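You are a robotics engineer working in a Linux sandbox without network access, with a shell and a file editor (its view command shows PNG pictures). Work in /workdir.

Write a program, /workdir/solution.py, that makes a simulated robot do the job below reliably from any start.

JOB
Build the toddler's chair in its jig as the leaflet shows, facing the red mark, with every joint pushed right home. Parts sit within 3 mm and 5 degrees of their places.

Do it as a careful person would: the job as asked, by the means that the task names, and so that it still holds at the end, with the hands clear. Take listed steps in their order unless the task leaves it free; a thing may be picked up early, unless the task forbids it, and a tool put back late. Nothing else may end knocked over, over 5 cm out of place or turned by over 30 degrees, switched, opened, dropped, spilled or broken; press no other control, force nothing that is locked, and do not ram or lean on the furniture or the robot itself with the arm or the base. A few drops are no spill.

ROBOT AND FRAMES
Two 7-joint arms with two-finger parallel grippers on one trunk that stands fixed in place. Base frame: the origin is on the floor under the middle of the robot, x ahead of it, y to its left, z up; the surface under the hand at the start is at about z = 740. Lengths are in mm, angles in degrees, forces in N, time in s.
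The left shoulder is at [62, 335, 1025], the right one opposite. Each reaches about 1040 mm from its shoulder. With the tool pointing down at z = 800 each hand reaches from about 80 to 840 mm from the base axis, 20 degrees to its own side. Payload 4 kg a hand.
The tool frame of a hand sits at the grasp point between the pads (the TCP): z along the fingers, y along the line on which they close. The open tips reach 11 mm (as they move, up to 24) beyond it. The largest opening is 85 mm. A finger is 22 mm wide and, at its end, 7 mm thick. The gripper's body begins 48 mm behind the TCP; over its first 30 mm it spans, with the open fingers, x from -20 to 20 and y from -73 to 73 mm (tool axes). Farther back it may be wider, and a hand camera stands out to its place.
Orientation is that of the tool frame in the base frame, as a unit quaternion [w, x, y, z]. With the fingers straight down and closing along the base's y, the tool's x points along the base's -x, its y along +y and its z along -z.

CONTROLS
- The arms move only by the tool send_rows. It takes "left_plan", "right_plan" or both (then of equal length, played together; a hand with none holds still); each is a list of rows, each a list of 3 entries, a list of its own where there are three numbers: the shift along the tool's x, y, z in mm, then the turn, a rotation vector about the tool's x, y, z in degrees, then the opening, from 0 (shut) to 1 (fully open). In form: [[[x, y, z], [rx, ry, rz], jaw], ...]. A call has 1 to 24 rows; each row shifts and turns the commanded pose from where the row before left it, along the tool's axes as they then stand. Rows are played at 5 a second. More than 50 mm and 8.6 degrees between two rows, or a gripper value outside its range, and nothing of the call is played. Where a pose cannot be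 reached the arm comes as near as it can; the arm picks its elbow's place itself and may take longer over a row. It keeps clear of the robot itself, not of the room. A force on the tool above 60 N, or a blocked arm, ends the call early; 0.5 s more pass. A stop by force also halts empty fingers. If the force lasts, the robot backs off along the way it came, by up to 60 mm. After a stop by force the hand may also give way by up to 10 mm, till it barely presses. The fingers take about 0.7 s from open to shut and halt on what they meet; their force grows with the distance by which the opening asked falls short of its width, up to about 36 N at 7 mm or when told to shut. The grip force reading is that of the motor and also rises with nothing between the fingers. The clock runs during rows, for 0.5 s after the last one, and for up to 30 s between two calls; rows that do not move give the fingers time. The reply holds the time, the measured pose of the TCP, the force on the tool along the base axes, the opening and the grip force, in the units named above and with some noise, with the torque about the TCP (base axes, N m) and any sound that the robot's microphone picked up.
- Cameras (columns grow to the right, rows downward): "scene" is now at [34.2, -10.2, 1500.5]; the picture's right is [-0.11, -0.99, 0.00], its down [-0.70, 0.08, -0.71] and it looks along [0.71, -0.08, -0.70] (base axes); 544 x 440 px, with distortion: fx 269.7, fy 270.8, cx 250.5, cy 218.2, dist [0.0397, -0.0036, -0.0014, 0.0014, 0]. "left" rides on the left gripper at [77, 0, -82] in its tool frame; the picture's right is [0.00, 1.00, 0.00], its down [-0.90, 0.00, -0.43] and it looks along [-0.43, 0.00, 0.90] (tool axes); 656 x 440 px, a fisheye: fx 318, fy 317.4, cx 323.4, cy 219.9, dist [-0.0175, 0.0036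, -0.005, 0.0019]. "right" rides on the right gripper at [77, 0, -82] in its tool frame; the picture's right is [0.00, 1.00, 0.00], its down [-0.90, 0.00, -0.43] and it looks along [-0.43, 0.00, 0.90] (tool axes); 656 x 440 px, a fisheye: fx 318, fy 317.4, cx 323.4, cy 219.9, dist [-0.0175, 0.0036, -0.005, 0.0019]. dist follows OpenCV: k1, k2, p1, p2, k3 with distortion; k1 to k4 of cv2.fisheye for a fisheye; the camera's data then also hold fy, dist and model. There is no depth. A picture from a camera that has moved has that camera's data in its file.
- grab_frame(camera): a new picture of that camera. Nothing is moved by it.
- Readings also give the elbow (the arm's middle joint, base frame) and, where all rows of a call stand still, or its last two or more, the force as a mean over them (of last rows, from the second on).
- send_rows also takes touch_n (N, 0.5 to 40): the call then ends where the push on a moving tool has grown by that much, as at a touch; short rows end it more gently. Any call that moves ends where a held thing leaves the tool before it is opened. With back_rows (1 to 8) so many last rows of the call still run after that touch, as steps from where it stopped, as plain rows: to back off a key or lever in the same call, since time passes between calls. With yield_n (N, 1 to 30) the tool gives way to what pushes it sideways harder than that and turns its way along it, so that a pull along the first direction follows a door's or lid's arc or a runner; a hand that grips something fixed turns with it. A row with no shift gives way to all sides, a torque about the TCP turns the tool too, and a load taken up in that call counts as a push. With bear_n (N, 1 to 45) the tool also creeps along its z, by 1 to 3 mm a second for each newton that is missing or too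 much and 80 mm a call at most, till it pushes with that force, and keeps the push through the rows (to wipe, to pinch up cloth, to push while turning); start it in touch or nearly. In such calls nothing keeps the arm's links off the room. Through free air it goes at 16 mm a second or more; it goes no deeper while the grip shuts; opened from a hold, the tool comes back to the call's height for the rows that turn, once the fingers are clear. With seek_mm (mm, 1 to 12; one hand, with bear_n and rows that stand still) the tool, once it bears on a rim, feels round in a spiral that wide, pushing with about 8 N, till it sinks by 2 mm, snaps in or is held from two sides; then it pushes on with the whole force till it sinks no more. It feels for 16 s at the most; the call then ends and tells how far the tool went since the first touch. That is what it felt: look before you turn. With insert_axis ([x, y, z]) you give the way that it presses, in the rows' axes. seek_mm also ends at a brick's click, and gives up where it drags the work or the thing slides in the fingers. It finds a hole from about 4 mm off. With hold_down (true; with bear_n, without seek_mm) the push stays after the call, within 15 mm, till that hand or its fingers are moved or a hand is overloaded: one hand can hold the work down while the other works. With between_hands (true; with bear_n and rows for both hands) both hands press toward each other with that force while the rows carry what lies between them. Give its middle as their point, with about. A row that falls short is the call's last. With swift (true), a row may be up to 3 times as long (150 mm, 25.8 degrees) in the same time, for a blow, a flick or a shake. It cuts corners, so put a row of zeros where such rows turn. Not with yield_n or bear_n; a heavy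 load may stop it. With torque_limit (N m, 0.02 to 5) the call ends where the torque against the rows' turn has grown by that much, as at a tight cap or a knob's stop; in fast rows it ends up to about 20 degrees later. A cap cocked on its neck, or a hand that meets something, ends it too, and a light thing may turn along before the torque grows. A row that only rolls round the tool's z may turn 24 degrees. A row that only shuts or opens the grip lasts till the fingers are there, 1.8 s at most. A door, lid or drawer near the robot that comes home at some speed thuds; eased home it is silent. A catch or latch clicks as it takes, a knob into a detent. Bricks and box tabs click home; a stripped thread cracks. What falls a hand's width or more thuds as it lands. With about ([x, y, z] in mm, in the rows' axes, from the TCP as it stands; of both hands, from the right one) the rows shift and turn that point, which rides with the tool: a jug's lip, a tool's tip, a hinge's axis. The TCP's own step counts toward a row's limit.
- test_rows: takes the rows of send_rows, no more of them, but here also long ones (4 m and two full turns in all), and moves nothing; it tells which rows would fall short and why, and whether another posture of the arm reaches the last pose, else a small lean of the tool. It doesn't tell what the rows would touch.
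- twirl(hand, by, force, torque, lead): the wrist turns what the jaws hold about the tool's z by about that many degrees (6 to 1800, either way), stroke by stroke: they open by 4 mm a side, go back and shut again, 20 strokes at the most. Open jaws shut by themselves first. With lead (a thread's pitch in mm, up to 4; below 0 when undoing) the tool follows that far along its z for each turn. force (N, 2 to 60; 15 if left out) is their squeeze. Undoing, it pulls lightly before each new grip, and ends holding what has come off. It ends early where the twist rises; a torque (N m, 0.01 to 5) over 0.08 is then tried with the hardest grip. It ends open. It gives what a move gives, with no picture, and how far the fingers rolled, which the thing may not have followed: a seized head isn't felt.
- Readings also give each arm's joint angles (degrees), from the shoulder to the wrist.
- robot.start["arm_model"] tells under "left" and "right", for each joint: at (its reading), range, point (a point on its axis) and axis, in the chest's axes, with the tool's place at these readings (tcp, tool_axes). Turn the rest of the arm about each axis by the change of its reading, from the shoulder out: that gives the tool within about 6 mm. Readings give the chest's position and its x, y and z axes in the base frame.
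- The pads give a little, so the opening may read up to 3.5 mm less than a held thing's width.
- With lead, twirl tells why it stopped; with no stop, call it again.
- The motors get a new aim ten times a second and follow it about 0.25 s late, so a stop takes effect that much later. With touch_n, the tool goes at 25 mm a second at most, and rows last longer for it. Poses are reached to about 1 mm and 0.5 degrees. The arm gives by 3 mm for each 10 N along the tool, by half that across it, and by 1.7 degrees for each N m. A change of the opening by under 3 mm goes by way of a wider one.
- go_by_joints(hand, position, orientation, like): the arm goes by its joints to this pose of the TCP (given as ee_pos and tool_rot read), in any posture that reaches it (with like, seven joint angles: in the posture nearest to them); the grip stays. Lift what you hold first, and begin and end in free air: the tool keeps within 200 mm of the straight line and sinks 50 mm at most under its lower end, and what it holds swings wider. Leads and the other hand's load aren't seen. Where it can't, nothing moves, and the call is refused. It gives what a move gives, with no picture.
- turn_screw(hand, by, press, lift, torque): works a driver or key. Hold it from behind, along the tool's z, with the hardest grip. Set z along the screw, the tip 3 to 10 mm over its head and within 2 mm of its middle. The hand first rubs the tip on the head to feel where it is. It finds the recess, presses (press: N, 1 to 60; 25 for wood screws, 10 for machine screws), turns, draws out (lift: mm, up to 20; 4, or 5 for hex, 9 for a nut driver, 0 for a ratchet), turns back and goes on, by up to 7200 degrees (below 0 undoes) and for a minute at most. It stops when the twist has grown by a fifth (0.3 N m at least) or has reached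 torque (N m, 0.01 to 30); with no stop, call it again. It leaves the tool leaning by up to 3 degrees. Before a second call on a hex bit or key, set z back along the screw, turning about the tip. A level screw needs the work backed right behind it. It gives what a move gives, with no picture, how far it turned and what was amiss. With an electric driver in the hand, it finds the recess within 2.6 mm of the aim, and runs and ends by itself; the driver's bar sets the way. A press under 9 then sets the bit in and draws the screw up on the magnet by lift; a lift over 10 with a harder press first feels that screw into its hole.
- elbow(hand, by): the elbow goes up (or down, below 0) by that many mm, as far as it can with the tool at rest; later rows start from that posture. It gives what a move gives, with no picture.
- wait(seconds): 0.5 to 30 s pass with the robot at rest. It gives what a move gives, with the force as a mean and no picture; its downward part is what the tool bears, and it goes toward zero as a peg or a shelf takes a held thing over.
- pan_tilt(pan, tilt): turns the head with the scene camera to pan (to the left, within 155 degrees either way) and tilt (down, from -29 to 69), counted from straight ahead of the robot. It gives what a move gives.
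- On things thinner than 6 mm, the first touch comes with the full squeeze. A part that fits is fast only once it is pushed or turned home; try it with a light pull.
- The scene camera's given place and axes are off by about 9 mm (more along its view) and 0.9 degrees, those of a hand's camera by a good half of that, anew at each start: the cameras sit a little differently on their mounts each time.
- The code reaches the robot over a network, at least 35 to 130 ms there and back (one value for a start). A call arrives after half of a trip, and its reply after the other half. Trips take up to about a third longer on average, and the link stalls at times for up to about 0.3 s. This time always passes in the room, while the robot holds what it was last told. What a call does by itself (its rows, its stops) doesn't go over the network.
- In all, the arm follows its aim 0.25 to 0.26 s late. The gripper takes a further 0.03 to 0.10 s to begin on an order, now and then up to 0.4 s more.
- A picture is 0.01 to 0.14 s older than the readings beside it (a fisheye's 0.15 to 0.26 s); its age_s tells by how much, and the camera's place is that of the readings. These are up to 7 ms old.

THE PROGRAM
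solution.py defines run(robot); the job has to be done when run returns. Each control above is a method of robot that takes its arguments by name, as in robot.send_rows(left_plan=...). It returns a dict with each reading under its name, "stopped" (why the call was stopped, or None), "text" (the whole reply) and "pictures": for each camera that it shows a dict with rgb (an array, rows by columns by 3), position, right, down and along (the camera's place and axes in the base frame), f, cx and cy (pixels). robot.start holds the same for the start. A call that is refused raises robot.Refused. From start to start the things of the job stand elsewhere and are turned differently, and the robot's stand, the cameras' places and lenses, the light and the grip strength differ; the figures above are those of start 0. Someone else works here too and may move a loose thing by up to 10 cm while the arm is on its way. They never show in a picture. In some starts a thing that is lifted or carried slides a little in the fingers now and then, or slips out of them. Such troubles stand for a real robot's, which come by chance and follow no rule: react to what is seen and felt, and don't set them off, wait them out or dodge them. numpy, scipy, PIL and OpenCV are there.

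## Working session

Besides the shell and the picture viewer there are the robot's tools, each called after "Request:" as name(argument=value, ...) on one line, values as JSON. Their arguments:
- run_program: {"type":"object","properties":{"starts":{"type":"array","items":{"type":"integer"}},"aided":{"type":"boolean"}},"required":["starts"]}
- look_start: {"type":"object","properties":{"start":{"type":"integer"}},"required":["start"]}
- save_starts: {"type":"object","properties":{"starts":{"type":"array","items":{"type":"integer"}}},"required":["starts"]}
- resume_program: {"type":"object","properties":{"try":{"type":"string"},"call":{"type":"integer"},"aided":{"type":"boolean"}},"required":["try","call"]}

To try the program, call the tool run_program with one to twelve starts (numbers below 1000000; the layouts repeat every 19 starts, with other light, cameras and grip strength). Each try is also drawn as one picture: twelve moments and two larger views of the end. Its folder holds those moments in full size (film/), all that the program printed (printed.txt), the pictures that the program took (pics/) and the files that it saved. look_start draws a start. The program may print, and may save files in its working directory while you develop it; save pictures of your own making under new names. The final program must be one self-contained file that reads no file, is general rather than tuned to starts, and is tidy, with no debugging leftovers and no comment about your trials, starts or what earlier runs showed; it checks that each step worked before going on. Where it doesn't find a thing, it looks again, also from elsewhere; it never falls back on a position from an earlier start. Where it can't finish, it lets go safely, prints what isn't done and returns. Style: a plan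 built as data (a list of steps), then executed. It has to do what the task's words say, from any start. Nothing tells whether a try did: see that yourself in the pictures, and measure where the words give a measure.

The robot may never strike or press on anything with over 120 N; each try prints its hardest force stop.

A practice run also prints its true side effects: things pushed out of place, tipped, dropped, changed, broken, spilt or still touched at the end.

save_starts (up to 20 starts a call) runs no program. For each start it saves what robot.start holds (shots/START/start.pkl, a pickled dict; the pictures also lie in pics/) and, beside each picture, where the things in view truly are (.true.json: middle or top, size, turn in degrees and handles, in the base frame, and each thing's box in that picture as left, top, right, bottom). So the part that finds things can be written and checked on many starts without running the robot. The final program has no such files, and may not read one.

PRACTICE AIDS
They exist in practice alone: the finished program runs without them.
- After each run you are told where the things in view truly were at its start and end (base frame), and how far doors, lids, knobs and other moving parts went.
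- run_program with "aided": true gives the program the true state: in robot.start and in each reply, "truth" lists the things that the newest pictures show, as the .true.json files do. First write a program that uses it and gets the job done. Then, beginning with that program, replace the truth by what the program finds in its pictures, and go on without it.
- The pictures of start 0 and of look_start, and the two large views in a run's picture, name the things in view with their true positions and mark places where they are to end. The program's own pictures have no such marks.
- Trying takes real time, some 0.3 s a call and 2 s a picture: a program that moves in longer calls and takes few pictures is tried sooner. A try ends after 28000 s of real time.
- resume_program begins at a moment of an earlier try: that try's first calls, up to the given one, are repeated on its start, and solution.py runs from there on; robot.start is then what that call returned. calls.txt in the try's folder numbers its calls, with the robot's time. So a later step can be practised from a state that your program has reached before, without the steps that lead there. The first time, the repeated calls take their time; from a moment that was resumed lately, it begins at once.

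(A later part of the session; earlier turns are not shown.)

```bash
cd /workdir; cat > dev/show.sh <<'E'
awk -v a=$2 -v b=$3 '{n=substr($1,2,length($1)-2)+0} n>=a&&n<=b' /workdir/runs/$1/notes.txt | grep -v "\] rack\|\] seen" | sed 's/np.float64//g; s/  */ /g; s/\(\.[0-9][0-9]\)[0-9]*/\1/g' | cut -c1-${4:-135}; echo
E
sh dev/show.sh 028_start21 440 700
```

```text
[445] let fall peg [ 550.2 -345.1 970.8]
[445] TROUBLE right peg: the peg slipped out of the fingers 
[445] == search peg [ 550.2 -345.1 970.8]
[455] FOUND peg [ 518.2 -363.1 748.5] [ -31.9 -18. -222.4] lean 91 [0.76, 219.75] true [ 0.8 0.1 -2.5] tilt 90
[455] == right peg [ 518.2 -363.1 748.5] r s44/45 r-10,0 g3 e8
[464] BAD GRIP False 0.0 [ 1. -0.6 -0.2 0. 0.1 -0.1]
[468] TROUBLE right peg: the fingers did not close on the peg 
[468] == search peg [ 518. -362.4 748.5]
[478] FOUND peg [ 518.6 -363. 749. ] [ 0.6 -0.6 0.5] lean 91 [0.74, 206.89] true [ 0.4 0. -3. ] tilt 90
[478] == right peg [ 518.6 -363. 749. ] r s44/45 r0,0 g1 e15
[486] BAD GRIP False 0.0 [-0.1 0.6 0.1 -0.1 0.2 -0. ]
[489] TROUBLE right peg: the fingers did not close on the peg 
[489] == search peg [ 519. -361.8 749. ]
[499] FOUND peg [ 513.1 -362.2 749.5] [-5.9 -0.3 0.5] lean 93 [0.71, 215.19] true [-0.1 -0.8 -3.5] tilt 90
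[499] == right peg [ 513.1 -362.2 749.5] r s28/60 r-10,0 g1 e20
[509] rolled 12.5 12.5
[515] held 12.5 [ 0.2 0. -0.6 -0. 0. -0. ] [0.61, 0.62, 0.62, 0.72] true [0.3 3. 0.4] tilt 177
[519] held 11.9 [ 0.2 -0.1 -0.6 0.7 0.1 -0. ] [0.52, 0.52, 0.65, 0.65, 0.72] true [0.2 2.7 0.4] tilt 177
[537] in False [-0.8 0.3 31.3 0. -0. -0.2] 20.4 (0, 0)
[547] in False [ 0.7 0.3 31.4 0.1 0.1 -0. ] 20.4 (1.2, 0)
[552] in False [-1.7 1.5 49.6 0.1 0.1 -0.2] 20.4 (-1.2, 0)
[574] in True [-0.4 -0.9 21.4 0.1 0. -0.1] 20.4 (0, 1.2)
[580] pushed True 0 [ 1. -0.2 -0.3]
[581] == left post [ 614.7 -419. 844.5] r s22/22 r0,0 g0 e0
[594] let fall post [ 644. -365.2 1083.8]
[594] TROUBLE left post: the post slipped out of the fingers 
[594] == search post [ 644. -365.2 1083.8]
[607] FOUND post [ 750.6 -324.8 796.6] [ 106.6 40.3 -287.2] lean 90 [0.76, 736.27] true [ 0.4 -0.2 -0.6] tilt 90
[607] == left post [ 679.4 -418.2 844.5] r s22/22 r0,0 g0 e0
[610] TROUBLE left post: the parts do not lie as they were last seen 
[610] == left post [ 680.6 -418.2 844.5] r s22/22 r0,0 g0 e0
[624] held 28.1 [-0.1 0.1 0.4 0.1 0. -0. ] [0.64, 0.65, 0.66, 0.65] true [ 0.1 0.3 -0.9] tilt 0
[630] in True [ 0.5 -0.1 0.8 0.1 -0.1 0.1] 0.0 (0, 0)
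[636] placed [ 0. 0. -0. -0. 0. -0.3] [0.52, 0.56] true [ 0.6 0.2 -0.5] tilt 0
[636] == right post [ 750.6 -324.8 796.6] r s13/90 r0,0 g3 e0
[651] held 27.7 [ 0.5 0.1 0.2 -0. -0.1 0. ] [0.69, 0.71, 0.79, 0.79] true [ 0.1 0. -0.3] tilt 1
[655] held 27.7 [-0. 0.6 -0.4 0.4 -0. 0.2] [0.61, 0.61, 0.61, 0.61, 0.65] true [0.4 0.1 0.6] tilt 1
[656] aside [ 0.5 -5.7 0. ]
[660] in False [ 0.3 -5.3 45.2 0. 0.1 0.2] 0.0 (0, 0)
[662] aside [ 0.5 -5.7 0. ]
[666] in False [ 0.3 -4.4 45.1 0. 0.1 0.2] 0.0 (1.2, 0)
[668] aside [ 0.5 -5.7 0. ]
[672] in False [ 0.6 -6.8 45.1 -0. 0.1 0.3] 0.0 (-1.2, 0)
[674] aside [ 0.5 -5.7 0. ]
[678] in False [-1. -5.6 45.4 -0. 0.1 0.3] 0.0 (0, 1.2)
[680] aside [ 0.5 -5.7 0. ]
[684] in False [ 1.6 -5.7 45.8 -0.2 0.2 0.3] 0.0 (0, -1.2)
[688] held 27.7 [ 0.4 0.1 0.7 -0. -0.1 0. ] [0.67, 0.7, 0.79, 0.79] true [-0.5 0. -0.3] tilt 0
[692] held 27.7 [ 0. -0.4 0.7 -0.2 0.1 0.1] [0.67, 0.67, 0.67, 0.67, 0.69] true [-0.3 0. -0.4] tilt 0
[692] TROUBLE right post: the board under it has shifted 
[695] == search board [624.7 -4.7 896. ]
[697] TROUBLE back board: stopped (right hand): the force on the tool passed its limit at 63 N (the readings are from after the stop); 
[697] == search board [624.7 -4.7 896. ]
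```

```bash
cd /workdir; ls; wc -l src/*; ls runs | tail -20
```

```text
dev
notes.txt
pics
runs
shots
solution.py
src
start0
tmp
   204 src/a_geometry.py
   113 src/b_parts.py
   298 src/c_vision.py
   274 src/d_search.py
    89 src/e_reach.py
   301 src/f_hand.py
   360 src/h_grasp.py
   154 src/i_look.py
   384 src/j_build.py
    87 src/k_plan.py
  2264 total
023_start12
023_start13
023_start15
023_start7
024_start0
025_start3
026_start5
026_start8
027_start19
027_start20
027_start22
027_start26
027_start28
027_start29
028_start21
028_start23
028_start30
028_start31
028_start35
028_start36
```

```bash
cd /workdir; cat src/j_build.py
```

```text
# ---------------------------------------------------------------------------- building

TOUCH_N, PUSH_N = 6.0, 10.0
# Where a part is tried on its joint, in three rounds with a new look before each.
TAPS = [[(0, 0), (1.2, 0), (-1.2, 0), (0, 1.2), (0, -1.2)],
        [(0, 0), (1.3, 1.3), (-1.3, -1.3), (1.3, -1.3), (-1.3, 1.3)],
        [(0, 0), (2.6, 0), (-2.6, 0), (0, 2.6), (0, -2.6)]]


def reach_for(room, carry):
    """Brings the hand over the body and makes sure of its place."""
    hand, body, thought = carry.hand, carry.body, carry.body.pose
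    note('==', carry.step.name, body.middle, cdesc(carry), state=state_of(room))
    hand.other.park()
    hand.travel(carry.pick.lookout)
    hand.grip(85)
    if body is room.rack:
        follow_rack(room, [hand.look()])
    else:
        review(room, body, hand.look())
    if room.lost or max(offset_of(body.pose, thought)) > 3:
        raise Trouble("the parts do not lie as they were last seen")
    carry.pick.tool = body.pose @ inverse(thought) @ carry.pick.tool


def close_in(hand, way):
    """Takes the open fingers to the approach's pose; False if they meet something on the way."""
    hand.grip(way.opening)
    hand.travel(way.entry)
    return not hand.line(way.tool, 5, touch_n=TOUCH_N) or offset_of(hand.tool, way.tool)[0] < 3


def shove(room, carry):
    """Slides the rack or a part over the table with the finger tips."""
    hand, body = carry.hand, carry.body
    offset = carry.put.entry.tool[:3, 3] - carry.pick.entry.tool[:3, 3]
    reach_for(room, carry)
    if close_in(hand, carry.pick):
        hand.line(shift(*offset + 3 * unit(offset)) @ carry.pick.tool, 5, touch_n=12)
        note('slid', offset, off(hand.tool, shift(*offset) @ carry.pick.tool), hand.reading('ft_force'))
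    hand.line(shift(*30 * UP - 3 * unit(offset)) @ hand.aim, 10)
    if body is room.rack:
        hand.travel(carry.put.lookout)
        follow_rack(room, [hand.look()], offset)
    else:
        body.pose = carry.step.place
        room.lose(body)


def pick_up(carry):
    """Grips the part and lifts it; where the fingers meet something else, they draw back."""
    hand, body, way = carry.hand, carry.body, carry.pick
    blocked = not close_in(hand, way)
    if not blocked:
        hand.grip(0)
    if blocked or not -4 < hand.opening - carry.grasp.width < 4 + norm(carry.skew) / 2:
        note('BAD GRIP', blocked, hand.opening, off(hand.tool, way.tool))
        hand.grip(way.opening)
        hand.line(way.entry.tool, 10)
        hand.travel(way.lookout)
        hand.room.misses.append(way.tool)
        hand.room.lose(body)
        raise Trouble(f"the fingers did not close on the {body.kind}")
    hand.load = body.at(inverse(carry.grasp.pose))
    if not any(carry.skew):
        # The fingers centre and square the part between them; along the pads it stays where it was.
        miss = inverse(hand.tool) @ way.tool
        hand.load.pose = shift(*miss[:3, 3] * [1, 0, 1]) @ turn(y=turn_of(miss)[1]) @ hand.load.pose
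    hand.room.remove(body)
    gripped = hand.opening
    if hand.line(shift(z=way.exit[2, 3] - way.tool[2, 3]) @ hand.aim, 5, touch_n=25):
        raise Trouble(f"the {body.kind} does not come free")
    if any(carry.skew): note('rolled', gripped, hand.opening)


def measure_load(hand, views):
    """The held part as the views show it; it may have slid or swung about the line on which the fingers close."""
    tool, bodies, thought = hand.tool, hand.room.bodies, hand.held
    pads = tool @ shift(z=12) @ turn(y=np.degrees(np.arctan2(tool[2, 0], tool[2, 2])))
    play = 0.1 if len(views) == 1 and thought.kind == "post" else 1.0
    options = [fit(thought, views, [0.15, 0.3, 3, 0.2, play, 0.2], bodies, about=pads)]
    for across, down, swing in ((0, 24, 3 * play), (3, 16, 30), (25, 6, 6)):
        slid = settle(thought, views, [across, 0, down, 0, swing, 0], bodies, pads, 1200)
        options.append(fit(slid, views, np.clip([across, 0, down, 0, swing, 0], 0.2, 3), bodies, about=pads))
    shares = [agreement(option, views, bodies)[0] for option in options]
    merits = shares - np.array([0, 0.04, 0.1, 0.12])
    # A single view cannot tell small shifts along its rays, so those count for little.
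    plain = options[int(np.argmax(merits[:2]))]
    for i, option in enumerate(options[2:], 2):
        pixels = [[view.project(apply(body.pose, body.shape.corners)) for view in views] for body in (plain, option)]
        if np.median(norm(np.subtract(*pixels), axis=2), axis=1).max() < 4:
            merits[i] -= 0.2
    seen = options[int(np.argmax(merits))]
    if len(views) > 1:
        askew = max((refit(body, views, bodies, 1.6) for body in (thought, seen)), key=lambda body: evidence(body, views, bodies))
        shares.append(agreement(askew, views, bodies)[0])
        if shares[-1] > max(shares[:-1]) + 0.08:
            seen = askew
    seen = lengthwise(seen, views, bodies, thought.shape.high[0] - 5)
    if seen.kind == "leg" or seen.kind == "post" and len(views) > 1:
        seen = identify(seen, views, bodies, 10)
    note('held', hand.opening, off(seen.pose, thought.pose), np.round(shares, 2).tolist(), truth_off(seen), held=(seen.kind, thought.pose, seen.pose))
    return seen


def board_offset(hand, step, views):
    """How far the hole in the board lies off the mortise under it, for a peg or a post."""
    boards = [body for body in hand.room.built.values() if body.kind == "board"]
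    if step.kind not in ("peg", "post") or step.name == ASIDE or not boards:
        return np.zeros(3)
    mortise = step.place[:3, 3]
    board = min(boards, key=lambda body: norm(body.middle - mortise))
    if len(views) > 1:
        others = [hand.held, *hand.room.besides(board)]
        seen = fit(settle(board, views, [4, 4, 0, 0, 0, 1.5], others), views, [2, 2, 0, 0, 0, 1], others)
        board.pose = lengthwise(seen, views, others, 100).pose
    holes = apply(board.pose, [[-HALF_PITCH, 0, 0], [HALF_PITCH, 0, 0]])
    offset = min((holes - mortise) * [1, 1, 0], key=norm)
    if norm(offset) > 8:
        hand.room.lose(board)
        raise Trouble("the board under it has shifted")
    return offset


def look_at_load(hand, in_doubt):
    """Finds how the part sits in the fingers, with the other hand's camera too if need be; returns the views."""
    views = [hand.look()]
    seen = measure_load(hand, views)
    moved = max(np.divide(offset_of(seen.pose, hand.held.pose), [5, 2.5])) > 1
    stood_up = seen.kind in SQUARE and slant_of(hand.tool) > 55
    if in_doubt or moved or stood_up or agreement(seen, views, hand.room.bodies)[0] < 0.45:
        views += look_across(hand.other, seen.middle - 25 * UP)
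        hand.other.park()
        seen = measure_load(hand, views)
    hand.load = seen.at(inverse(hand.tool) @ seen.pose)
    return views


def lower(hand, step, early, aside, force):
    """Lets the held part down into its joint; returns how far from home it stays, or None if it stands on the rim.

    It passes the rim with little force, so that an end that catches there does not swing it in the fingers.
    """
    home = (step.place @ inverse(hand.load.pose))[2, 3]
    past_rim = max(early, 5.0, step.depth - 5 - BOARD_HEIGHT * (step.kind in ("peg", "post", "slat")))
    if norm(aside) > 1.5:
        note('aside', aside)
        if not hand.sink(home + step.depth - 10, force) or hand.line(shift(*-aside) @ hand.aim, 2, touch_n=TOUCH_N):
            return None
    hand.sink(home + past_rim, force)
    if hand.tool[2, 3] > home + past_rim + 2:
        return None
    touched = not hand.sink(home + (early if early > 1 else -12), PUSH_N)
    short = hand.tool[2, 3] - home
    if not -6 < short < max(early + 4, past_rim - 2):
        return None
    return short if touched else max(short, 3.0)


def set_in(hand, step, way):
    """Lowers the held part into its place; returns the approach and how far from home the part still is.

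    A part that stands on the rim is lifted and tried again. One that binds in its joint is left
    there to be pushed, since drawing it out would lift its neighbours.
    """
    early = way.tool[2, 3] - way.entry.tool[2, 3] + step.depth + 6
    for failures, taps in enumerate(TAPS):
        hand.travel(way.lookout)
        views = look_at_load(hand, failures > 0)
        grasp = Grasp(inverse(hand.load.pose), hand.opening)
        home = step.place @ grasp.pose
        if max(offset_of(shift(z=early) @ home, way.tool)) > 4:
            way = put_approach(hand, step, grasp, hand.room.bodies)
            if way is None:
                raise Trouble(f"the {step.kind} has slid too far in the fingers")
            early = way.tool[2, 3] - home[2, 3]
        aside = board_offset(hand, step, views)
        for tap in taps:
            entry = shift(*aside + (step.depth + 6) * UP) @ step.place @ shift(*tap) @ grasp.pose
            hand.travel(hand.stance(entry) or way.entry)
            try:
                short = lower(hand, step, early, aside, TOUCH_N if step.kind in SQUARE else 1.5 * 2 ** failures)
                note('in', short is not None, off(hand.tool, home), round(early, 1), tap)
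                if short is not None:
                    return way, short
                hand.line(shift(z=entry[2, 3] - hand.aim[2, 3]) @ hand.aim, 5)
            except Slipped:
                note('SLIPPED at the place')
                return way, step.depth
    raise Stuck(f"the {step.kind} does not go into its place")


def let_go(hand, step, way):
    """Opens the fingers and draws them off the part, which is then taken to lie at the step's place."""
    body, hand.load = part(step.kind, step.place), None
    hand.room.lay(body)
    hand.grip(way.opening)
    if hand.room.readings.get('heard'): note('HEARD', hand.room.readings['heard'])
    leave = way.exit[:3, 3] - way.tool[:3, 3]
    leave[2] = max(way.exit[2, 3] - hand.aim[2, 3], min(leave[2], 30))
    hand.line(shift(*leave) @ hand.aim, 10)
    return body


def push_for(hand, top, rise):
    """The stance over a spot from which the shut fingers can press on it, and their pose there; or None."""
    room, inward = hand.room, unit((shoulder_of(hand.side) - top) * [1, 1, 0])
    probes, options = probes_of(hand_shape(0)), []
    for slant, heading, yaw in itertools.product(range(0, 60, 10), (0, -25, 25), range(0, 360, 30)):
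        tool = turn(*slant * apply(turn(z=heading), np.cross(UP, inward))) @ turn(z=yaw) @ DOWN
        tips = apply(tool, box(11, 7, (finger_reach(0),) * 2))
        lowest = tips[tips[:, 2] < tips[:, 2].min() + 2]
        tool = shift(*top - [*lowest.mean(0)[:2], tips[:, 2].min()]) @ tool
        stance = hand.stance(shift(z=rise + 14) @ tool)
        gaps = (room.gap(apply(tool, probes) + z * UP, room.bodies, 8) for z in np.arange(6, rise + 20, 12))
        if stance and hand.stance(shift(z=-14) @ tool) and all(gap > 4 for gap in gaps):
            options.append((slant + abs(stance.joints - hand.joints).max() / 4, stance, tool))
    return min(options, key=lambda option: option[0])[1:] if options else None


def push_home(hand, body, seen):
    """Presses on a part's top, toward its higher end; returns how far from home it stays, or None."""
    slope = seen.pose[2, 0] * (body.kind not in SQUARE)
    for toward in (55, 18, 0) if abs(slope) > 0.03 else (0,):
        spot = body.middle + toward * np.sign(slope) * seen.pose[:3, 0] * [1, 1, 0]
        column = spot + np.outer(np.arange(0, 120, 0.25), UP)
        rise = max(seen.middle[2] - body.middle[2], 0.0) + toward * abs(slope)
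        push = push_for(hand, column[body.distance(column) < 0][-1], rise)
        if push:
            stance, tool = push
            hand.grip(0)
            hand.travel(stance)
            touched = hand.line(shift(z=-14) @ tool, 4, touch_n=PUSH_N)
            short = hand.tool[2, 3] - tool[2, 3]
            note('pushed', touched, round(slant_of(tool)), off(hand.tool, tool)[:3])
            hand.line(stance.tool, 10)
            return short
    note('NO PUSH')
    return None


def inspect(hand, body, lookout, rise):
    """Where a part that was set in really is, or None; it may stand up to rise short of home."""
    others, tilt = hand.room.besides(body), 4 + min(rise, 24) / 4
    hand.travel(lookout)
    hand.grip(85)
    views, seen, shares = [], None, [0.0]
    for look in (lambda: [hand.look()], lambda: look_across(hand, body.middle),
                 lambda: look_down(hand, *body.middle[:2], -20, body.middle[2] - 100)):
        views += look()
        raised = settle(body.at(shift(z=rise / 2) @ body.pose), views, [3, 3, 4 + rise / 2, tilt, tilt, 2],
                        others, tries=700)
        options = [fit(body, views, [1, 1, 0.2, 0.1, 0.1, 0.5], others), fit(raised, views, [2] * 6, others)]
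        shares = [agreement(option, views, others)[0] for option in options]
        seen = options[int(shares[1] > shares[0] + 0.05 and max(offset_of(options[1].pose, body.pose)) > 4.5)]
        seen = identify(seen, views, others, 10) if body.kind in SQUARE else lengthwise(seen, views, others, 100)
        note('placed', off(seen.pose, body.pose), np.round(shares, 2).tolist(), truth_off(body), placed=(seen.kind, body.pose, seen.pose))
        if max(shares) > 0.45 and sits_at(seen, body):
            break
    return seen if max(shares) > 0.4 else None


def sits_at(seen, body):
    return norm(seen.middle - body.middle) < 2.8 and offset_of(seen.pose, body.pose)[1] < 4


def make_sure(hand, step, body, way, short):
    """Pushes home a part that was let go short of it; returns where it then is, or None if it is gone."""
    if step.kind == "peg" and step.name != ASIDE:
        # A seated peg looks much like its empty hole, so it is felt for.
        short = push_home(hand, body, body.at(shift(z=short) @ body.pose))
        if short is not None and short < 2.5:
            return body if short > -2.2 else None
    seen = inspect(hand, body, way.lookout, max(short or 0.0, 0.0))
    for _ in range(3 * (step.name != ASIDE)):
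        if seen is None or sits_at(seen, body) and (short or 0.0) < 2:
            break
        before, short = seen, push_home(hand, body, seen)
        off_place = seen.middle - body.middle
        # Touch tells a height better than the cameras do.
        if short is not None and abs(short) < 2 and abs(off_place[2]) < 8:
            seen = seen.at(shift(z=-off_place[2]) @ seen.pose)
        if not sits_at(seen, body) or (short or 0.0) > 3:
            seen = inspect(hand, body, way.lookout, max(seen.middle[2] - body.middle[2], short or 0.0))
            if seen and max(offset_of(seen.pose, before.pose)) < 1.5:
                break
    if seen and step.name != ASIDE and sits_at(seen, body) and (short or 0.0) > 4:
        return body.at(shift(z=short) @ body.pose)
    return seen


def over_jig(room, body):
    return (abs(apply(inverse(room.jig.pose) @ body.pose, body.shape.skin)[:, :2]).max(1) < 125).any()


def carry_out(room, step):
    """Fetches a part for the step, sets it in, pushes it home and checks it."""
    parts = [body for body in room.loose if body.kind == step.kind]
    if not parts:
        room.lost.append(part(step.kind, step.place))
        raise Trouble(f"no {step.kind} is at hand")
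    in_the_way = [body for body in parts if over_jig(room, body)]
    carry = Planner(room).carry(step, in_the_way or parts)
    if not carry:
        room.lose((in_the_way or parts)[0])
        raise Stuck(f"no hand can bring a {step.kind} to its place")
    if carry.step.name == SHOVE:
        shove(room, carry)
        return
    hand = carry.hand
    reach_for(room, carry)
    pick_up(carry)
    way, short = set_in(hand, carry.step, carry.put)
    body = let_go(hand, carry.step, way)
    seen = make_sure(hand, carry.step, body, way, short)
    if seen is None:
        room.lose(body)
        raise Trouble(f"the {step.kind} is not where it was put")
    if not sits_at(seen, body):
        body.pose = seen.pose
        raise Trouble(f"the {step.kind} does not sit right")
    if carry.step.name == step.name:
        room.loose.remove(body)
        room.built[step.name] = body
        if step.kind == "board":
            body.pose = shift(z=body.middle[2] - seen.middle[2]) @ seen.pose


def ease_down(hand):
    """Lowers the held part onto whatever is under it and lets go."""
    start = hand.aim
    hand.line(shift(z=TABLE_Z - hand.held.middle[2]) @ start, 5, touch_n=TOUCH_N)
    body, hand.load = hand.held, None
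    hand.room.lose(body)
    hand.grip(min(85.0, hand.opening + 20))
    hand.line(start)


def empty_hands(room):
    """Sets aside whatever a hand still holds."""
    for hand in room.hands:
        if hand.load:
            grasp = Grasp(inverse(hand.load.pose), hand.opening)
            for stop in free_places(room, hand.held):
                way = put_approach(hand, stop, grasp, room.bodies)
                if way:
                    let_go(hand, stop, set_in(hand, stop, way)[0])
                    break
            else:
                ease_down(hand)


def put_rack_back(room):
    offset = room.rack_home[:3, 3] - room.rack.pose[:3, 3] if room.rack else np.zeros(3)
    if norm(offset) > 25:
        planner = Planner(room)
        carry = next(filter(None, (planner.shove(room.rack, share * offset) for share in (1, 0.85, 0.7))), None)
        if not carry:
            raise Stuck("no hand can put the rack back")
        shove(room, carry)
        if offset_of(room.rack.pose, room.rack_home)[0] > 25:
            raise Trouble("the rack is not back in its place")


def take_stock(room):
    """Counts as built the parts that were looked for and found to sit in their places."""
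    for step, body in itertools.product(parts_of_plan(room), list(room.loose)):
        if step.name not in room.built and body.kind == step.kind and body in room.loose:
            if any(sits_at(body, body.at(step.place @ symmetry)) for symmetry in symmetries(step.kind)):
                room.loose.remove(body)
                room.built[step.name] = body


def check_chair(room):
    """Looks the chair over; a part that is no longer in its place counts as lost."""
    views = look_round(room, SEAT)
    note('final', [(b.kind[:2], *np.round(agreement(b, views, room.besides(b)), 2).tolist()) for b in room.built.values()])
    for body in list(room.built.values()):
        if not still_there(body, views, room.besides(body), 0.2):
            room.lose(body)
    if room.lost:
        raise Stuck(f"a {room.lost[0].kind} is no longer in its place")
```

```bash
cd /workdir; cat src/k_plan.py; cat src/i_look.py
```

```text
# ---------------------------------------------------------------------------- the plan

Chore = collections.namedtuple("Chore", "name action")

BACK, FRONT, LEFT, RIGHT = HALF_PITCH, -HALF_PITCH, HALF_PITCH, -HALF_PITCH
POST_FOOT = SEAT - TENON
SLAT_FEET = {name: GROOVE_FOOT + i * SLAT_HEIGHT for i, name in enumerate(("lowest", "middle", "highest"))}
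MOST_ATTEMPTS = 14


def at(x, y, z, heading):
    return shift(x, y, z) @ turn(z=heading)


PLAN = [
    Chore("finding the kit", lambda room: start(room)),
    Step("back left leg", "leg", at(BACK, LEFT, 0, 180), SOCKET),
    Step("back right leg", "leg", at(BACK, RIGHT, 0, 90), SOCKET),
    Step("front left leg", "leg", at(FRONT, LEFT, 0, 270), SOCKET),
    Step("front right leg", "leg", at(FRONT, RIGHT, 0, 0), SOCKET),
    Step("back rail", "plain rail", at(BACK, 0, RAIL_FOOT, 90), RAIL_HEIGHT),
    Step("front rail", "plain rail", at(FRONT, 0, RAIL_FOOT, 90), RAIL_HEIGHT),
    Step("left rail", "pinned rail", at(0, LEFT, RAIL_FOOT, 0), RAIL_HEIGHT),
    Step("right rail", "pinned rail", at(0, RIGHT, RAIL_FOOT, 0), RAIL_HEIGHT),
    Step("rear middle board", "board", at(PIN_AT, 0, LEG_HEIGHT, 90), BOARD_HEIGHT, 11),
    Step("front middle board", "board", at(-PIN_AT, 0, LEG_HEIGHT, 90), BOARD_HEIGHT, 11),
    Step("back board", "board", at(BACK, 0, LEG_HEIGHT, 90), BOARD_HEIGHT, 15),
    Step("front board", "board", at(FRONT, 0, LEG_HEIGHT, 90), BOARD_HEIGHT, 15),
    Step("left peg", "peg", at(FRONT, LEFT, RAIL_FOOT, 0), SEAT - RAIL_FOOT, 30),
    Step("right peg", "peg", at(FRONT, RIGHT, RAIL_FOOT, 0), SEAT - RAIL_FOOT, 30),
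    Step("left post", "post", at(BACK, LEFT, POST_FOOT, 270), TENON),
    Step("right post", "post", at(BACK, RIGHT, POST_FOOT, 90), TENON),
    *(Step(f"{name} slat", "slat", at(BACK, 0, POST_FOOT + foot, 90), POST_HEIGHT - foot,
           POST_SHOULDER - foot - 20) for name, foot in SLAT_FEET.items()),
    Step("top rail", "top rail", at(BACK, 0, POST_FOOT + POST_SHOULDER, 90),
         POST_HEIGHT - POST_SHOULDER, 11),
    Chore("putting the rack back", put_rack_back),
    Chore("looking the chair over", check_chair),
]


def parts_of_plan(room):
    return [step.in_jig(room.jig) for step in PLAN if isinstance(step, Step)]


def still_to_do(room):
    return [step for step in PLAN if step.name not in room.built and step.name not in room.done]


def work_on(room, step):
    """Clears up after what went wrong before, or else does the step."""
    empty_hands(room)
    if room.lost:
        search(room)
        take_stock(room)
    elif isinstance(step, Chore):
        step.action(room)
        room.done.add(step.name)
    else:
        carry_out(room, step.in_jig(room.jig))


def withdraw(room):
    """Lets go of everything and takes both hands clear."""
    with contextlib.suppress(Trouble):
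        empty_hands(room)
    for hand in room.hands:
        with contextlib.suppress(Trouble):
            if hand.load:
                ease_down(hand)
            hand.park()


def run(robot):
    """Works on the first step that is not done, till all are or one has failed too often."""
    room, attempts = Room(robot), collections.Counter()
    while (steps := still_to_do(room)) and attempts[steps[0]] < MOST_ATTEMPTS:
        attempts[steps[0]] += 1
        try:
            work_on(room, steps[0])
        except Trouble as trouble:
            note(f"TROUBLE {steps[0].name}: {trouble}", room.readings.get('heard') or '')
            attempts[steps[0]] += 3 * isinstance(trouble, Stuck)
            if isinstance(trouble, Slipped):
                room.lose(trouble.body)
    withdraw(room)
    print(f"Not done: {', '.join(step.name for step in steps)}." if steps else "The chair is built.")
# ---------------------------------------------------------------------------- looking round

# Views over the table: how far beyond the jig, how far to the hand's side of it, and the slant.
SURVEY = {"left": [(-90, 330, 0), (210, 330, -10), (290, 100, -20)],
          "right": [(-140, 0, 5), (-130, 330, 0), (100, 460, 0), (290, 380, -15), (290, 100, -15), (0, 170, 0)]}
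# Close views of the jig: how far before its middle, distance, heading and slant.
CLOSE_VIEWS = [(40, 250, 270, 35), (0, 260, 180, 0), (40, 230, 90, 25)]


def look_from(hand, tools):
    """A list with the view from the first of these tool poses that the hand can safely get to."""
    if not hand.other.load:
        hand.other.park()
    for stance in filter(None, map(hand.stance, tools)):
        if hand.gap_at(stance.joints) > 15:
            with contextlib.suppress(Refused):
                hand.travel(stance)
                return [hand.look()]
    return []


def look_down(hand, x, y, slant=0.0, z=TABLE_Z + 20):
    """A list with a view of a spot from above, as near to that slant as reach and room allow."""
    tries = itertools.product((0, 50, 100), (380, 450, 320, 520), (0, -15, -30))
    return look_from(hand, (looking_at([x, y - np.sign(y) * inward, z], distance, 180, slant + more)
                            for inward, distance, more in tries))


def look_across(hand, target):
    """A list with a view of a spot from the side."""
    x, y, _ = target - shoulder_of(hand.side)
    bearing = np.degrees(np.arctan2(y, x))
    tries = itertools.product((45, 30), (300, 370, 440), (-30, -60, 0), (180, 0))
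    return look_from(hand, (looking_at(target, distance, bearing + hand.side * round_by + over, -slant if over else slant)
                            for slant, distance, round_by, over in tries))


def look_over_table(room, centre):
    return [view for hand in room.hands[::-1] for beyond, aside, slant in SURVEY[hand.name]
            for view in look_down(hand, centre[0] + beyond, centre[1] + hand.side * aside, slant)]


def look_round(room, height):
    """Views of the chair from both sides, aimed at that height over the jig."""
    return [view for hand in room.hands for view in look_across(hand, room.jig.middle + height * UP)]


def survey(room):
    """Finds the jig, calibrates the hand cameras on it, and finds the kit."""
    unseen = Shape([box((300, 1200), 800, (TABLE_Z, TABLE_Z + 220))], 500)
    room.bodies = [Body("unseen", unseen, np.eye(4))]
    views = [hand.view_of(room.robot.start["pictures"][hand.name]) for hand in room.hands]
    jig = find_jig(views) or find_jig(look_over_table(room, (550, 0)))
    if jig is None:
        raise Trouble("the jig is nowhere to be seen")
    for offset in ((0, 0), (60, 50)):
        views += look_over_table(room, jig.middle[:2] + offset)
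        jig = calibrate(jig, views)
        kit = find_kit(views, jig)
        if len(kit) > sum(count for _, count, _ in KIT):
            break
    room.bodies = [jig, find_wall(views, jig), *kit]
    for hand in room.hands:
        for before, distance, heading, slant in CLOSE_VIEWS:
            views += look_from(hand, (looking_at(jig.middle - [before, 0, 0], distance + more, hand.side * heading, slant)
                                      for more in (0, 40, 80)))
    jig.pose = calibrate(jig, views).pose
    for body in kit:
        body.pose = fit(body, views, [2, 2, 0, 0, 0, 2], room.besides(body)).pose
    room.jig, room.views = jig, views
    room.loose = [body for body in kit if body.kind in HOLDS]
    room.holders = [body.at(body.pose) for body in kit if body.kind in ("post", "peg")]
    room.rack = next((body for body in kit if body.kind == "rack"), None)
    room.rack_home = room.rack and room.rack.pose
    note('survey', len(views), len(kit), jig.pose[:3, 3], [h.mount.error for h in room.hands], round(agreement(jig, views)[0], 2))


def still_there(body, views, others, least=0.35):
    """False if the views show that a body is not at or very near its known place."""
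    share, amount = agreement(body, views, others)
    if share > least or amount < 60:
        return True
    return agreement(fit(body, views, [1.5, 1.5, 0.3, 3, 3, 1], others, (3, 2, 2)), views, others)[0] > least + 0.15


def review(room, body, view):
    """Measures a part anew before it is gripped; if it or a neighbour has gone, that counts as lost."""
    others = room.besides(body)
    level = abs(body.pose[2, :3]).max() > 0.9999
    seen = fit(body, [view], [3, 3, 0, 0, 0, 3] if level else [1, 1, 0.2, 0.2, 0.2, 1], others)
    seen = identify(seen, [*room.views, view], others)
    note('seen', off(seen.pose, body.pose), np.round(agreement(seen, [view], others), 2).tolist())
    if seen.kind == body.kind and norm(seen.middle - body.middle) < 8:
        body.pose = seen.pose
    for other in room.loose:
        if norm(other.middle - body.middle) < 230 and not still_there(other, [view], room.besides(other)):
            note('NOT THERE', other.kind, other.middle, agreement(other, [view], room.besides(other)))
            room.lose(other)


def follow_rack(room, views, offset=(0, 0, 0)):
    """Moves the rack and its slats to where the views show them, which is anywhere on the way to offset."""
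    group = room.group_of(room.rack)
    others, whole = room.besides(*group), joined(group)
    guesses = [whole.at(shift(*guess)) for guess in np.linspace(offset, 0, int(norm(offset) / 20 + 1.9))]
    options = [whole] + [settle(guess, views, [12, 15, 0, 0, 0, 12], others, tries=800) for guess in guesses]
    options = [fit(option, views, [2, 2, 0, 0, 0, 2], others) for option in options]
    seen = max(options, key=lambda option: evidence(option, views, others))
    note('rack', off(seen.pose @ room.rack.pose, shift(*offset) @ room.rack.pose), np.round(agreement(seen, views, others), 2).tolist())
    if evidence(seen, views, others) > 25:
        for body in group:
            body.pose = seen.pose @ body.pose


def recover(room, views):
    """Finds the lost parts in the views, and those that something has moved; of the built ones, only the last few can have moved."""
    doubted = [body for body in room.loose if not still_there(body, views, room.besides(body))]
    doubted += [body for body in list(room.built.values())[-4:] if not still_there(body, views, room.besides(body), 0.25)]
    known = room.besides(*doubted)
    for body in room.lost + doubted:
        if body in doubted: note('NOT THERE', body.kind, body.middle, np.round(agreement(body, views, known), 2).tolist())
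        stays = body in doubted and still_there(body, views, known)
        seen = None if stays else find_stray(body, views, known)
        if seen:
            note('FOUND', seen.kind, seen.middle, seen.middle - body.middle, 'lean', round(lean_of(seen.pose)), np.round(agreement(seen, views, known), 2).tolist(), truth_off(seen))
            room.remove(body)
            room.lay(seen)
            known.append(seen)
        elif stays or body in room.built.values():
            known.append(body)
        else:
            room.lose(body)
    room.views = views


def search(room):
    """Looks for the lost parts round where they last were, and then over the whole table."""
    x, y, _ = room.lost[0].middle + [60 * room.vain_searches, 0, 0]
    note('== search', room.lost[0].kind, room.lost[0].middle, state=state_of(room))
    hand = room.hands[int(y > room.jig.middle[1])]
    hand.grip(85)
    views = [view for beyond, aside, slant in ((-40, 0, -25), (0, 130, 0), (40, 0, 15), (0, -130, 0))
             for view in look_down(hand, x + beyond, y + aside, slant)]
    if room.rack:
        follow_rack(room, views)
    recover(room, views)
    if room.lost:
        views = views + look_over_table(room, room.jig.middle + 50 * room.vain_searches) + look_round(room, 0)
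        recover(room, views)
    room.vain_searches = (room.vain_searches + 1) * bool(room.lost)
    if room.lost:
        raise Stuck(f"a {room.lost[0].kind} is nowhere to be seen")
```

```bash
cd /workdir; cat src/f_hand.py
```

```text
# ---------------------------------------------------------------------------- moving

CREEP = 0.44  # mm in each row for each newton that a bearing tool lacks


class Trouble(Exception):
    """A step went wrong in a way that a new look and a new plan may mend."""


class Stuck(Trouble):
    """A step went wrong in a way that is likely to come again."""


class Refused(Trouble):
    """The robot did not take a call."""


class Slipped(Trouble):
    """The held part has left the fingers; body is where it last was."""

    def __init__(self, body):
        super().__init__(f"the {body.kind} slipped out of the fingers")
        self.body = body


@dataclass(eq=False)
class Stance:
    """A tool pose with the joint angles that reach it."""
    tool: np.ndarray
    joints: np.ndarray


class Room:
    """What is known to be where, and the robot's latest readings."""

    def __init__(self, robot):
        self.robot, self.readings = robot, robot.start
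        self.jig, self.rack, self.rack_home, self.views = None, None, None, []
        self.bodies, self.loose, self.lost, self.holders = [], [], [], []
        self.built, self.done, self.stops, self.misses, self.vain_searches = {}, set(), [], [], 0
        self.hands = [Hand(self, name) for name in ("right", "left")]

    def call(self, control, **arguments):
        try:
            reply = getattr(self.robot, control)(**arguments)
        except self.robot.Refused as refusal:
            raise Refused(f"{control} was refused: {refusal}") from None
        if "time_s" in reply:
            self.readings = reply
        return reply

    def besides(self, *bodies):
        return [body for body in self.bodies if body not in bodies]

    def group_of(self, holder):
        """The rack or the stand, and the parts that stand in it, the farthest first."""
        held = [body for body in self.loose
                if body is not holder and lean_of(body.pose) < 5 and holder.distance(body.pose[:3, 3]) < 3]
        return [holder, *sorted(held, key=lambda body: -body.middle[0])]

    def remove(self, body):
        self.bodies, self.loose, self.lost = ([other for other in bodies if other is not body]
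                                              for bodies in (self.bodies, self.loose, self.lost))
        self.built = {name: other for name, other in self.built.items() if other is not body}

    def lay(self, body):
        self.bodies.append(body)
        self.loose.append(body)

    def lose(self, body):
        self.remove(body)
        self.lost.append(body)

    def gap(self, points, bodies, most=40.0):
        return gap_to(points, bodies, min(most, points[:, 2].min() - TABLE_Z))


class Hand:
    """One arm with its gripper and camera. load is the held part, placed in the tool frame."""

    def __init__(self, room, name):
        self.room, self.name, self.side = room, name, SIDE[name]
        self.mount = Mount()
        self.rest = np.array([-20.0 * (self.side > 0), -10, 0, 105, 0, 85, 0])
        self.aim, self.jaw, self.load = self.tool, self.opening / 85, None

    def reading(self, what):
        return np.array(self.room.readings[f"{self.name}_{what}"], float)

    @property
    def tool(self):
        pose = shift(*self.reading("ee_pos"))
        pose[:3, :3] = Rotation.from_quat(np.roll(self.reading("tool_rot"), -1)).as_matrix()
        return pose

    @property
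    def joints(self):
        return self.reading("joint angles")

    @property
    def opening(self):
        return float(np.clip(self.reading("opening"), 0, 85))

    @property
    def held(self):
        return self.load.at(self.tool @ self.load.pose)

    @property
    def other(self):
        return next(hand for hand in self.room.hands if hand is not self)

    def stance(self, tool):
        """A stance for the tool pose with the elbow as high as may be; None if out of reach."""
        if norm(tool[:3, 3] - WRIST_TO_TCP * tool[:3, 2] - shoulder_of(self.side)) < UPPER_ARM + FOREARM:
            for swivel in (0, -20, 20, -40):
                joints = joints_for(self.side, tool, swivel)
                if joints is not None:
                    return Stance(tool, joints)
        return None

    def arm_gap(self, joints, bodies, other_joints):
        """How far the arm's links stay from the bodies, the table, the trunk and the other arm."""
        (tool, links), (other_tool, others) = arm_at(self.side, joints), arm_at(-self.side, other_joints)
        palms = [apply(pose, [[0, 0, -110], [0, 0, -50]]) for pose in (tool, other_tool)]
        girth = np.r_[np.full(len(links), 55), 110, 80]
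        apart = norm(np.vstack([links, palms[0]])[:, None] - np.vstack([others, palms[1]]), axis=2)
        return min(self.room.gap(links, bodies, 120) - 60, norm(links[:, :2], axis=1).min() - TRUNK_RADIUS,
                   (apart - girth - girth[:, None]).min())

    def probes(self):
        points = probes_of(hand_shape(round(self.opening)))
        return np.vstack([points, apply(self.load.pose, probes_of(self.load.shape))]) if self.load else points

    def gap_at(self, joints):
        """How far the arm, the hand and its load stay from everything else at these joint angles."""
        return min(self.room.gap(apply(arm_at(self.side, joints)[0], self.probes()), self.room.bodies),
                   self.arm_gap(joints, self.room.bodies, self.other.joints))

    def _move(self, control, **arguments):
        """Makes a call that moves this hand and tells whether it ended at a touch."""
        stopped = self.room.call(control, **arguments)["stopped"]
        if stopped:
            self.aim = self.tool
        if self.load and (self.opening < 3 or "left the tool" in (stopped or "")):
            fallen, self.load = self.held, None
            raise Slipped(fallen)
        if stopped and "touch_n" not in arguments:
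            raise Trouble(stopped)
        return bool(stopped)

    def rows(self, rows, **options):
        return self._move("send_rows", **{f"{self.name}_plan": rows}, **options)

    def line(self, goal, step=25.0, **options):
        """Moves the tool straight to goal; tells whether a touch ended the move."""
        start = self.aim
        way, twist = goal[:3, 3] - start[:3, 3], turn_of(inverse(start) @ goal)
        count = int(min(24, max(norm(way) / step, norm(twist) / 4) + 1))
        rows = [[(way @ (start @ turn(*twist * i / count))[:3, :3] / count).tolist(),
                 (twist / count).tolist(), self.jaw] for i in range(count)]
        touched = self.rows(rows, **options)
        share = (self.tool[:3, 3] - start[:3, 3]) @ way / (way @ way + 1e-6) if touched else 1.0
        self.aim = shift(*way * share) @ start @ turn(*twist * np.clip(share, 0, 1))
        return touched

    def stay(self, count, **options):
        self.rows([[[0, 0, 0], [0, 0, 0], self.jaw]] * count, **options)

    def grip(self, opening):
        """Sets the fingers to an opening in mm; zero grips as hard as they can."""
        if abs(self.jaw - opening / 85) > 0.01:
            self.jaw = opening / 85
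            self.stay(2)

    def bear(self, force, count):
        """Creeps straight down for that many rows, pushing with that force at the most; returns the way made."""
        start = self.tool
        self.stay(count, bear_n=float(force), insert_axis=(-start[2, :3]).tolist())
        self.aim = shift(z=self.tool[2, 3] - self.aim[2, 3]) @ self.aim
        return start[2, 3] - self.tool[2, 3]

    def sink(self, z, force):
        """Lets the tool creep down to height z, which is steadier than a move by rows; False if it is held up."""
        idle = 0
        while idle < 5 and (way := self.tool[2, 3] - z) > 0.8:
            count = int(min(np.ceil(min(way, 60) / (CREEP * force)), 24))
            gone = self.bear(np.clip(way / (CREEP * count), 1, force), count)
            idle = idle + count if gone < 0.4 else 0
        if idle:
            self.bear(1, 5)
        return not idle

    def swing(self, stance):
        """Goes to a stance along a straight line in the joint angles."""
        quaternion = np.roll(Rotation.from_matrix(stance.tool[:3, :3]).as_quat(), 1)
        self._move("go_by_joints", hand=self.name, position=stance.tool[:3, 3].tolist(),
                   orientation=quaternion.tolist(), like=stance.joints.tolist())
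        self.aim = stance.tool

    def travel(self, goal):
        for refusals in range(4):
            route = next(itertools.islice(Router(self).routes(goal), 3 * refusals, None), None)
            if route is None:
                break
            with contextlib.suppress(Refused):
                for stance in route:
                    self.swing(stance)
                return
        raise Refused(f"the {self.name} arm has no clear way")

    def park(self):
        """Takes the arm up and back, out of the other's way."""
        joints = np.r_[self.rest[:6], np.clip(self.joints[6], -150, 150)]
        if abs(joints - self.joints).max() > 12:
            self.travel(Stance(arm_at(self.side, joints)[0], joints))

    def view_of(self, picture):
        view = View(picture, self.mount, self.tool, self.opening)
        if self.other.load:
            view.blockers.append(Body("hand", hand_shape(round(self.other.opening)), self.other.tool))
        return view

    def look(self):
        """A picture taken after the arm has come to rest."""
        self.room.call("wait", seconds=0.5)
        return self.view_of(self.room.call("grab_frame", camera=self.name)["pictures"][self.name])


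class Router:
    """Finds ways for an arm, as lists of joint angles, that keep clear of everything known."""

    def __init__(self, hand):
        self.hand, self.probes, self.gap = hand, hand.probes(), functools.cache(hand.gap_at)

    def tool(self, joints):
        return arm_at(self.hand.side, joints)[0]

    def clear(self, start, end, slope):
        """Whether the gap grows by slope per mm of way from both ends, till it is ample."""
        ends = [apply(self.tool(joints), self.probes) for joints in (start, end)]
        length = max(norm(ends[1] - ends[0], axis=1).max(), 2 * abs(np.subtract(end, start)).max())
        shares = np.linspace(0, 1, int(length / 12) + 3)[1:-1]
        first, last = (min(0.7 * self.gap(joints), self.gap(joints)) - 1 for joints in (start, end))
        needs = np.minimum(first + slope * length * shares, last + slope * length * (1 - shares))
        return all(self.gap(tuple(start + share * np.subtract(end, start))) > min(need, 25)
                   for share, need in zip(shares, needs))

    def raised(self, joints, height):
        """The joint angles with the tool that much higher: straight up if it can, else from the shoulder."""
        stance = self.hand.stance(shift(z=height) @ self.tool(joints))
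        if stance and abs(stance.joints - joints).max() < 60:
            return stance.joints
        return np.clip(joints + height / 10 * np.array([0, -1, 0, 0.5, 0, 0.5, 0]), -JOINT_LIMITS, JOINT_LIMITS)

    def arcs(self, first, last):
        """The straight way, and ever higher ones."""
        marks = first, (first + last) / 2, last
        floors = [self.tool(joints)[2, 3] for joints in marks]
        options = [[]] + [[self.raised(joints, by)] for by in (40, 90) for joints in (first, last)]
        for level in max(floors[::2]) + np.array([5, 50, 110, 180, 260]):
            a, b, c = (self.raised(joints, max(0, level - floor)) for joints, floor in zip(marks, floors))
            options += [[a], [c], [b], [a, c], [a, b, c]]
        for slope, stops in itertools.product((0.15, 0.03), options):
            path = [tuple(joints) for joints in (first, *stops, last)]
            if all(self.gap(joints) > 8 for joints in path[1:-1]):
                if all(self.clear(start, end, slope) for start, end in zip(path, path[1:])):
                    yield stops

    def detours(self, first, last):
        """Ways found by random steps from both ends."""
        chance, ends = np.random.default_rng(2), (first, last)
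        trees = [[[tuple(end)]] for end in ends]
        for i in range(600):
            own, other = trees[i % 2], trees[1 - i % 2]
            path = own[chance.integers(len(own))][:3]
            step = chance.normal([0, -4, 0, 0, 0, 0, 0], [8, 6, 3, 8, 8, 10, 12]) * chance.uniform(0.2, 1.6)
            joints = tuple(path[-1] + step + chance.uniform(0, 0.6) ** 2 * (ends[1 - i % 2] - path[-1]))
            bent = (np.abs(joints) < JOINT_LIMITS).all() and min(joints[3], joints[5]) > 14
            over_table = not self.hand.load or self.tool(joints)[0, 3] > min(self.tool(end)[0, 3] for end in ends) - 20
            if bent and over_table and self.gap(joints) > 8 and self.clear(path[-1], joints, 0.03):
                own.append(path + [joints])
                for rest in other[:1] + other[:0:-1][:4]:
                    if self.clear(joints, rest[-1], 0.03):
                        stops = (path + [joints] + rest[::-1])[1:-1]
                        yield np.array(stops[::-1] if i % 2 else stops)

    def stages(self, start, end):
        """The robot bends a swing to keep a load from tilting; short stages hold it to the way that was checked."""
        ups = [self.tool(start + share * (end - start))[2, :3] for share in np.linspace(0, 1, 5)]
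        tilt = np.degrees(norm(ups - unit(np.linspace(ups[0], ups[-1], 5)), axis=1).max())
        return np.linspace(start, end, int(np.sqrt(tilt / 3.5)) + 2 if self.hand.load else 2)[1:]

    def routes(self, goal):
        """Lists of stances that lead to goal, the best first."""
        ends = self.hand.joints, goal.joints
        for stops in itertools.chain(self.arcs(*ends), self.detours(*ends)):
            path = [ends[0], *stops, ends[1]]
            stops = [joints for start, end in zip(path, path[1:]) for joints in self.stages(start, end)]
            yield [Stance(self.tool(joints), joints) for joints in stops[:-1]] + [goal]
```

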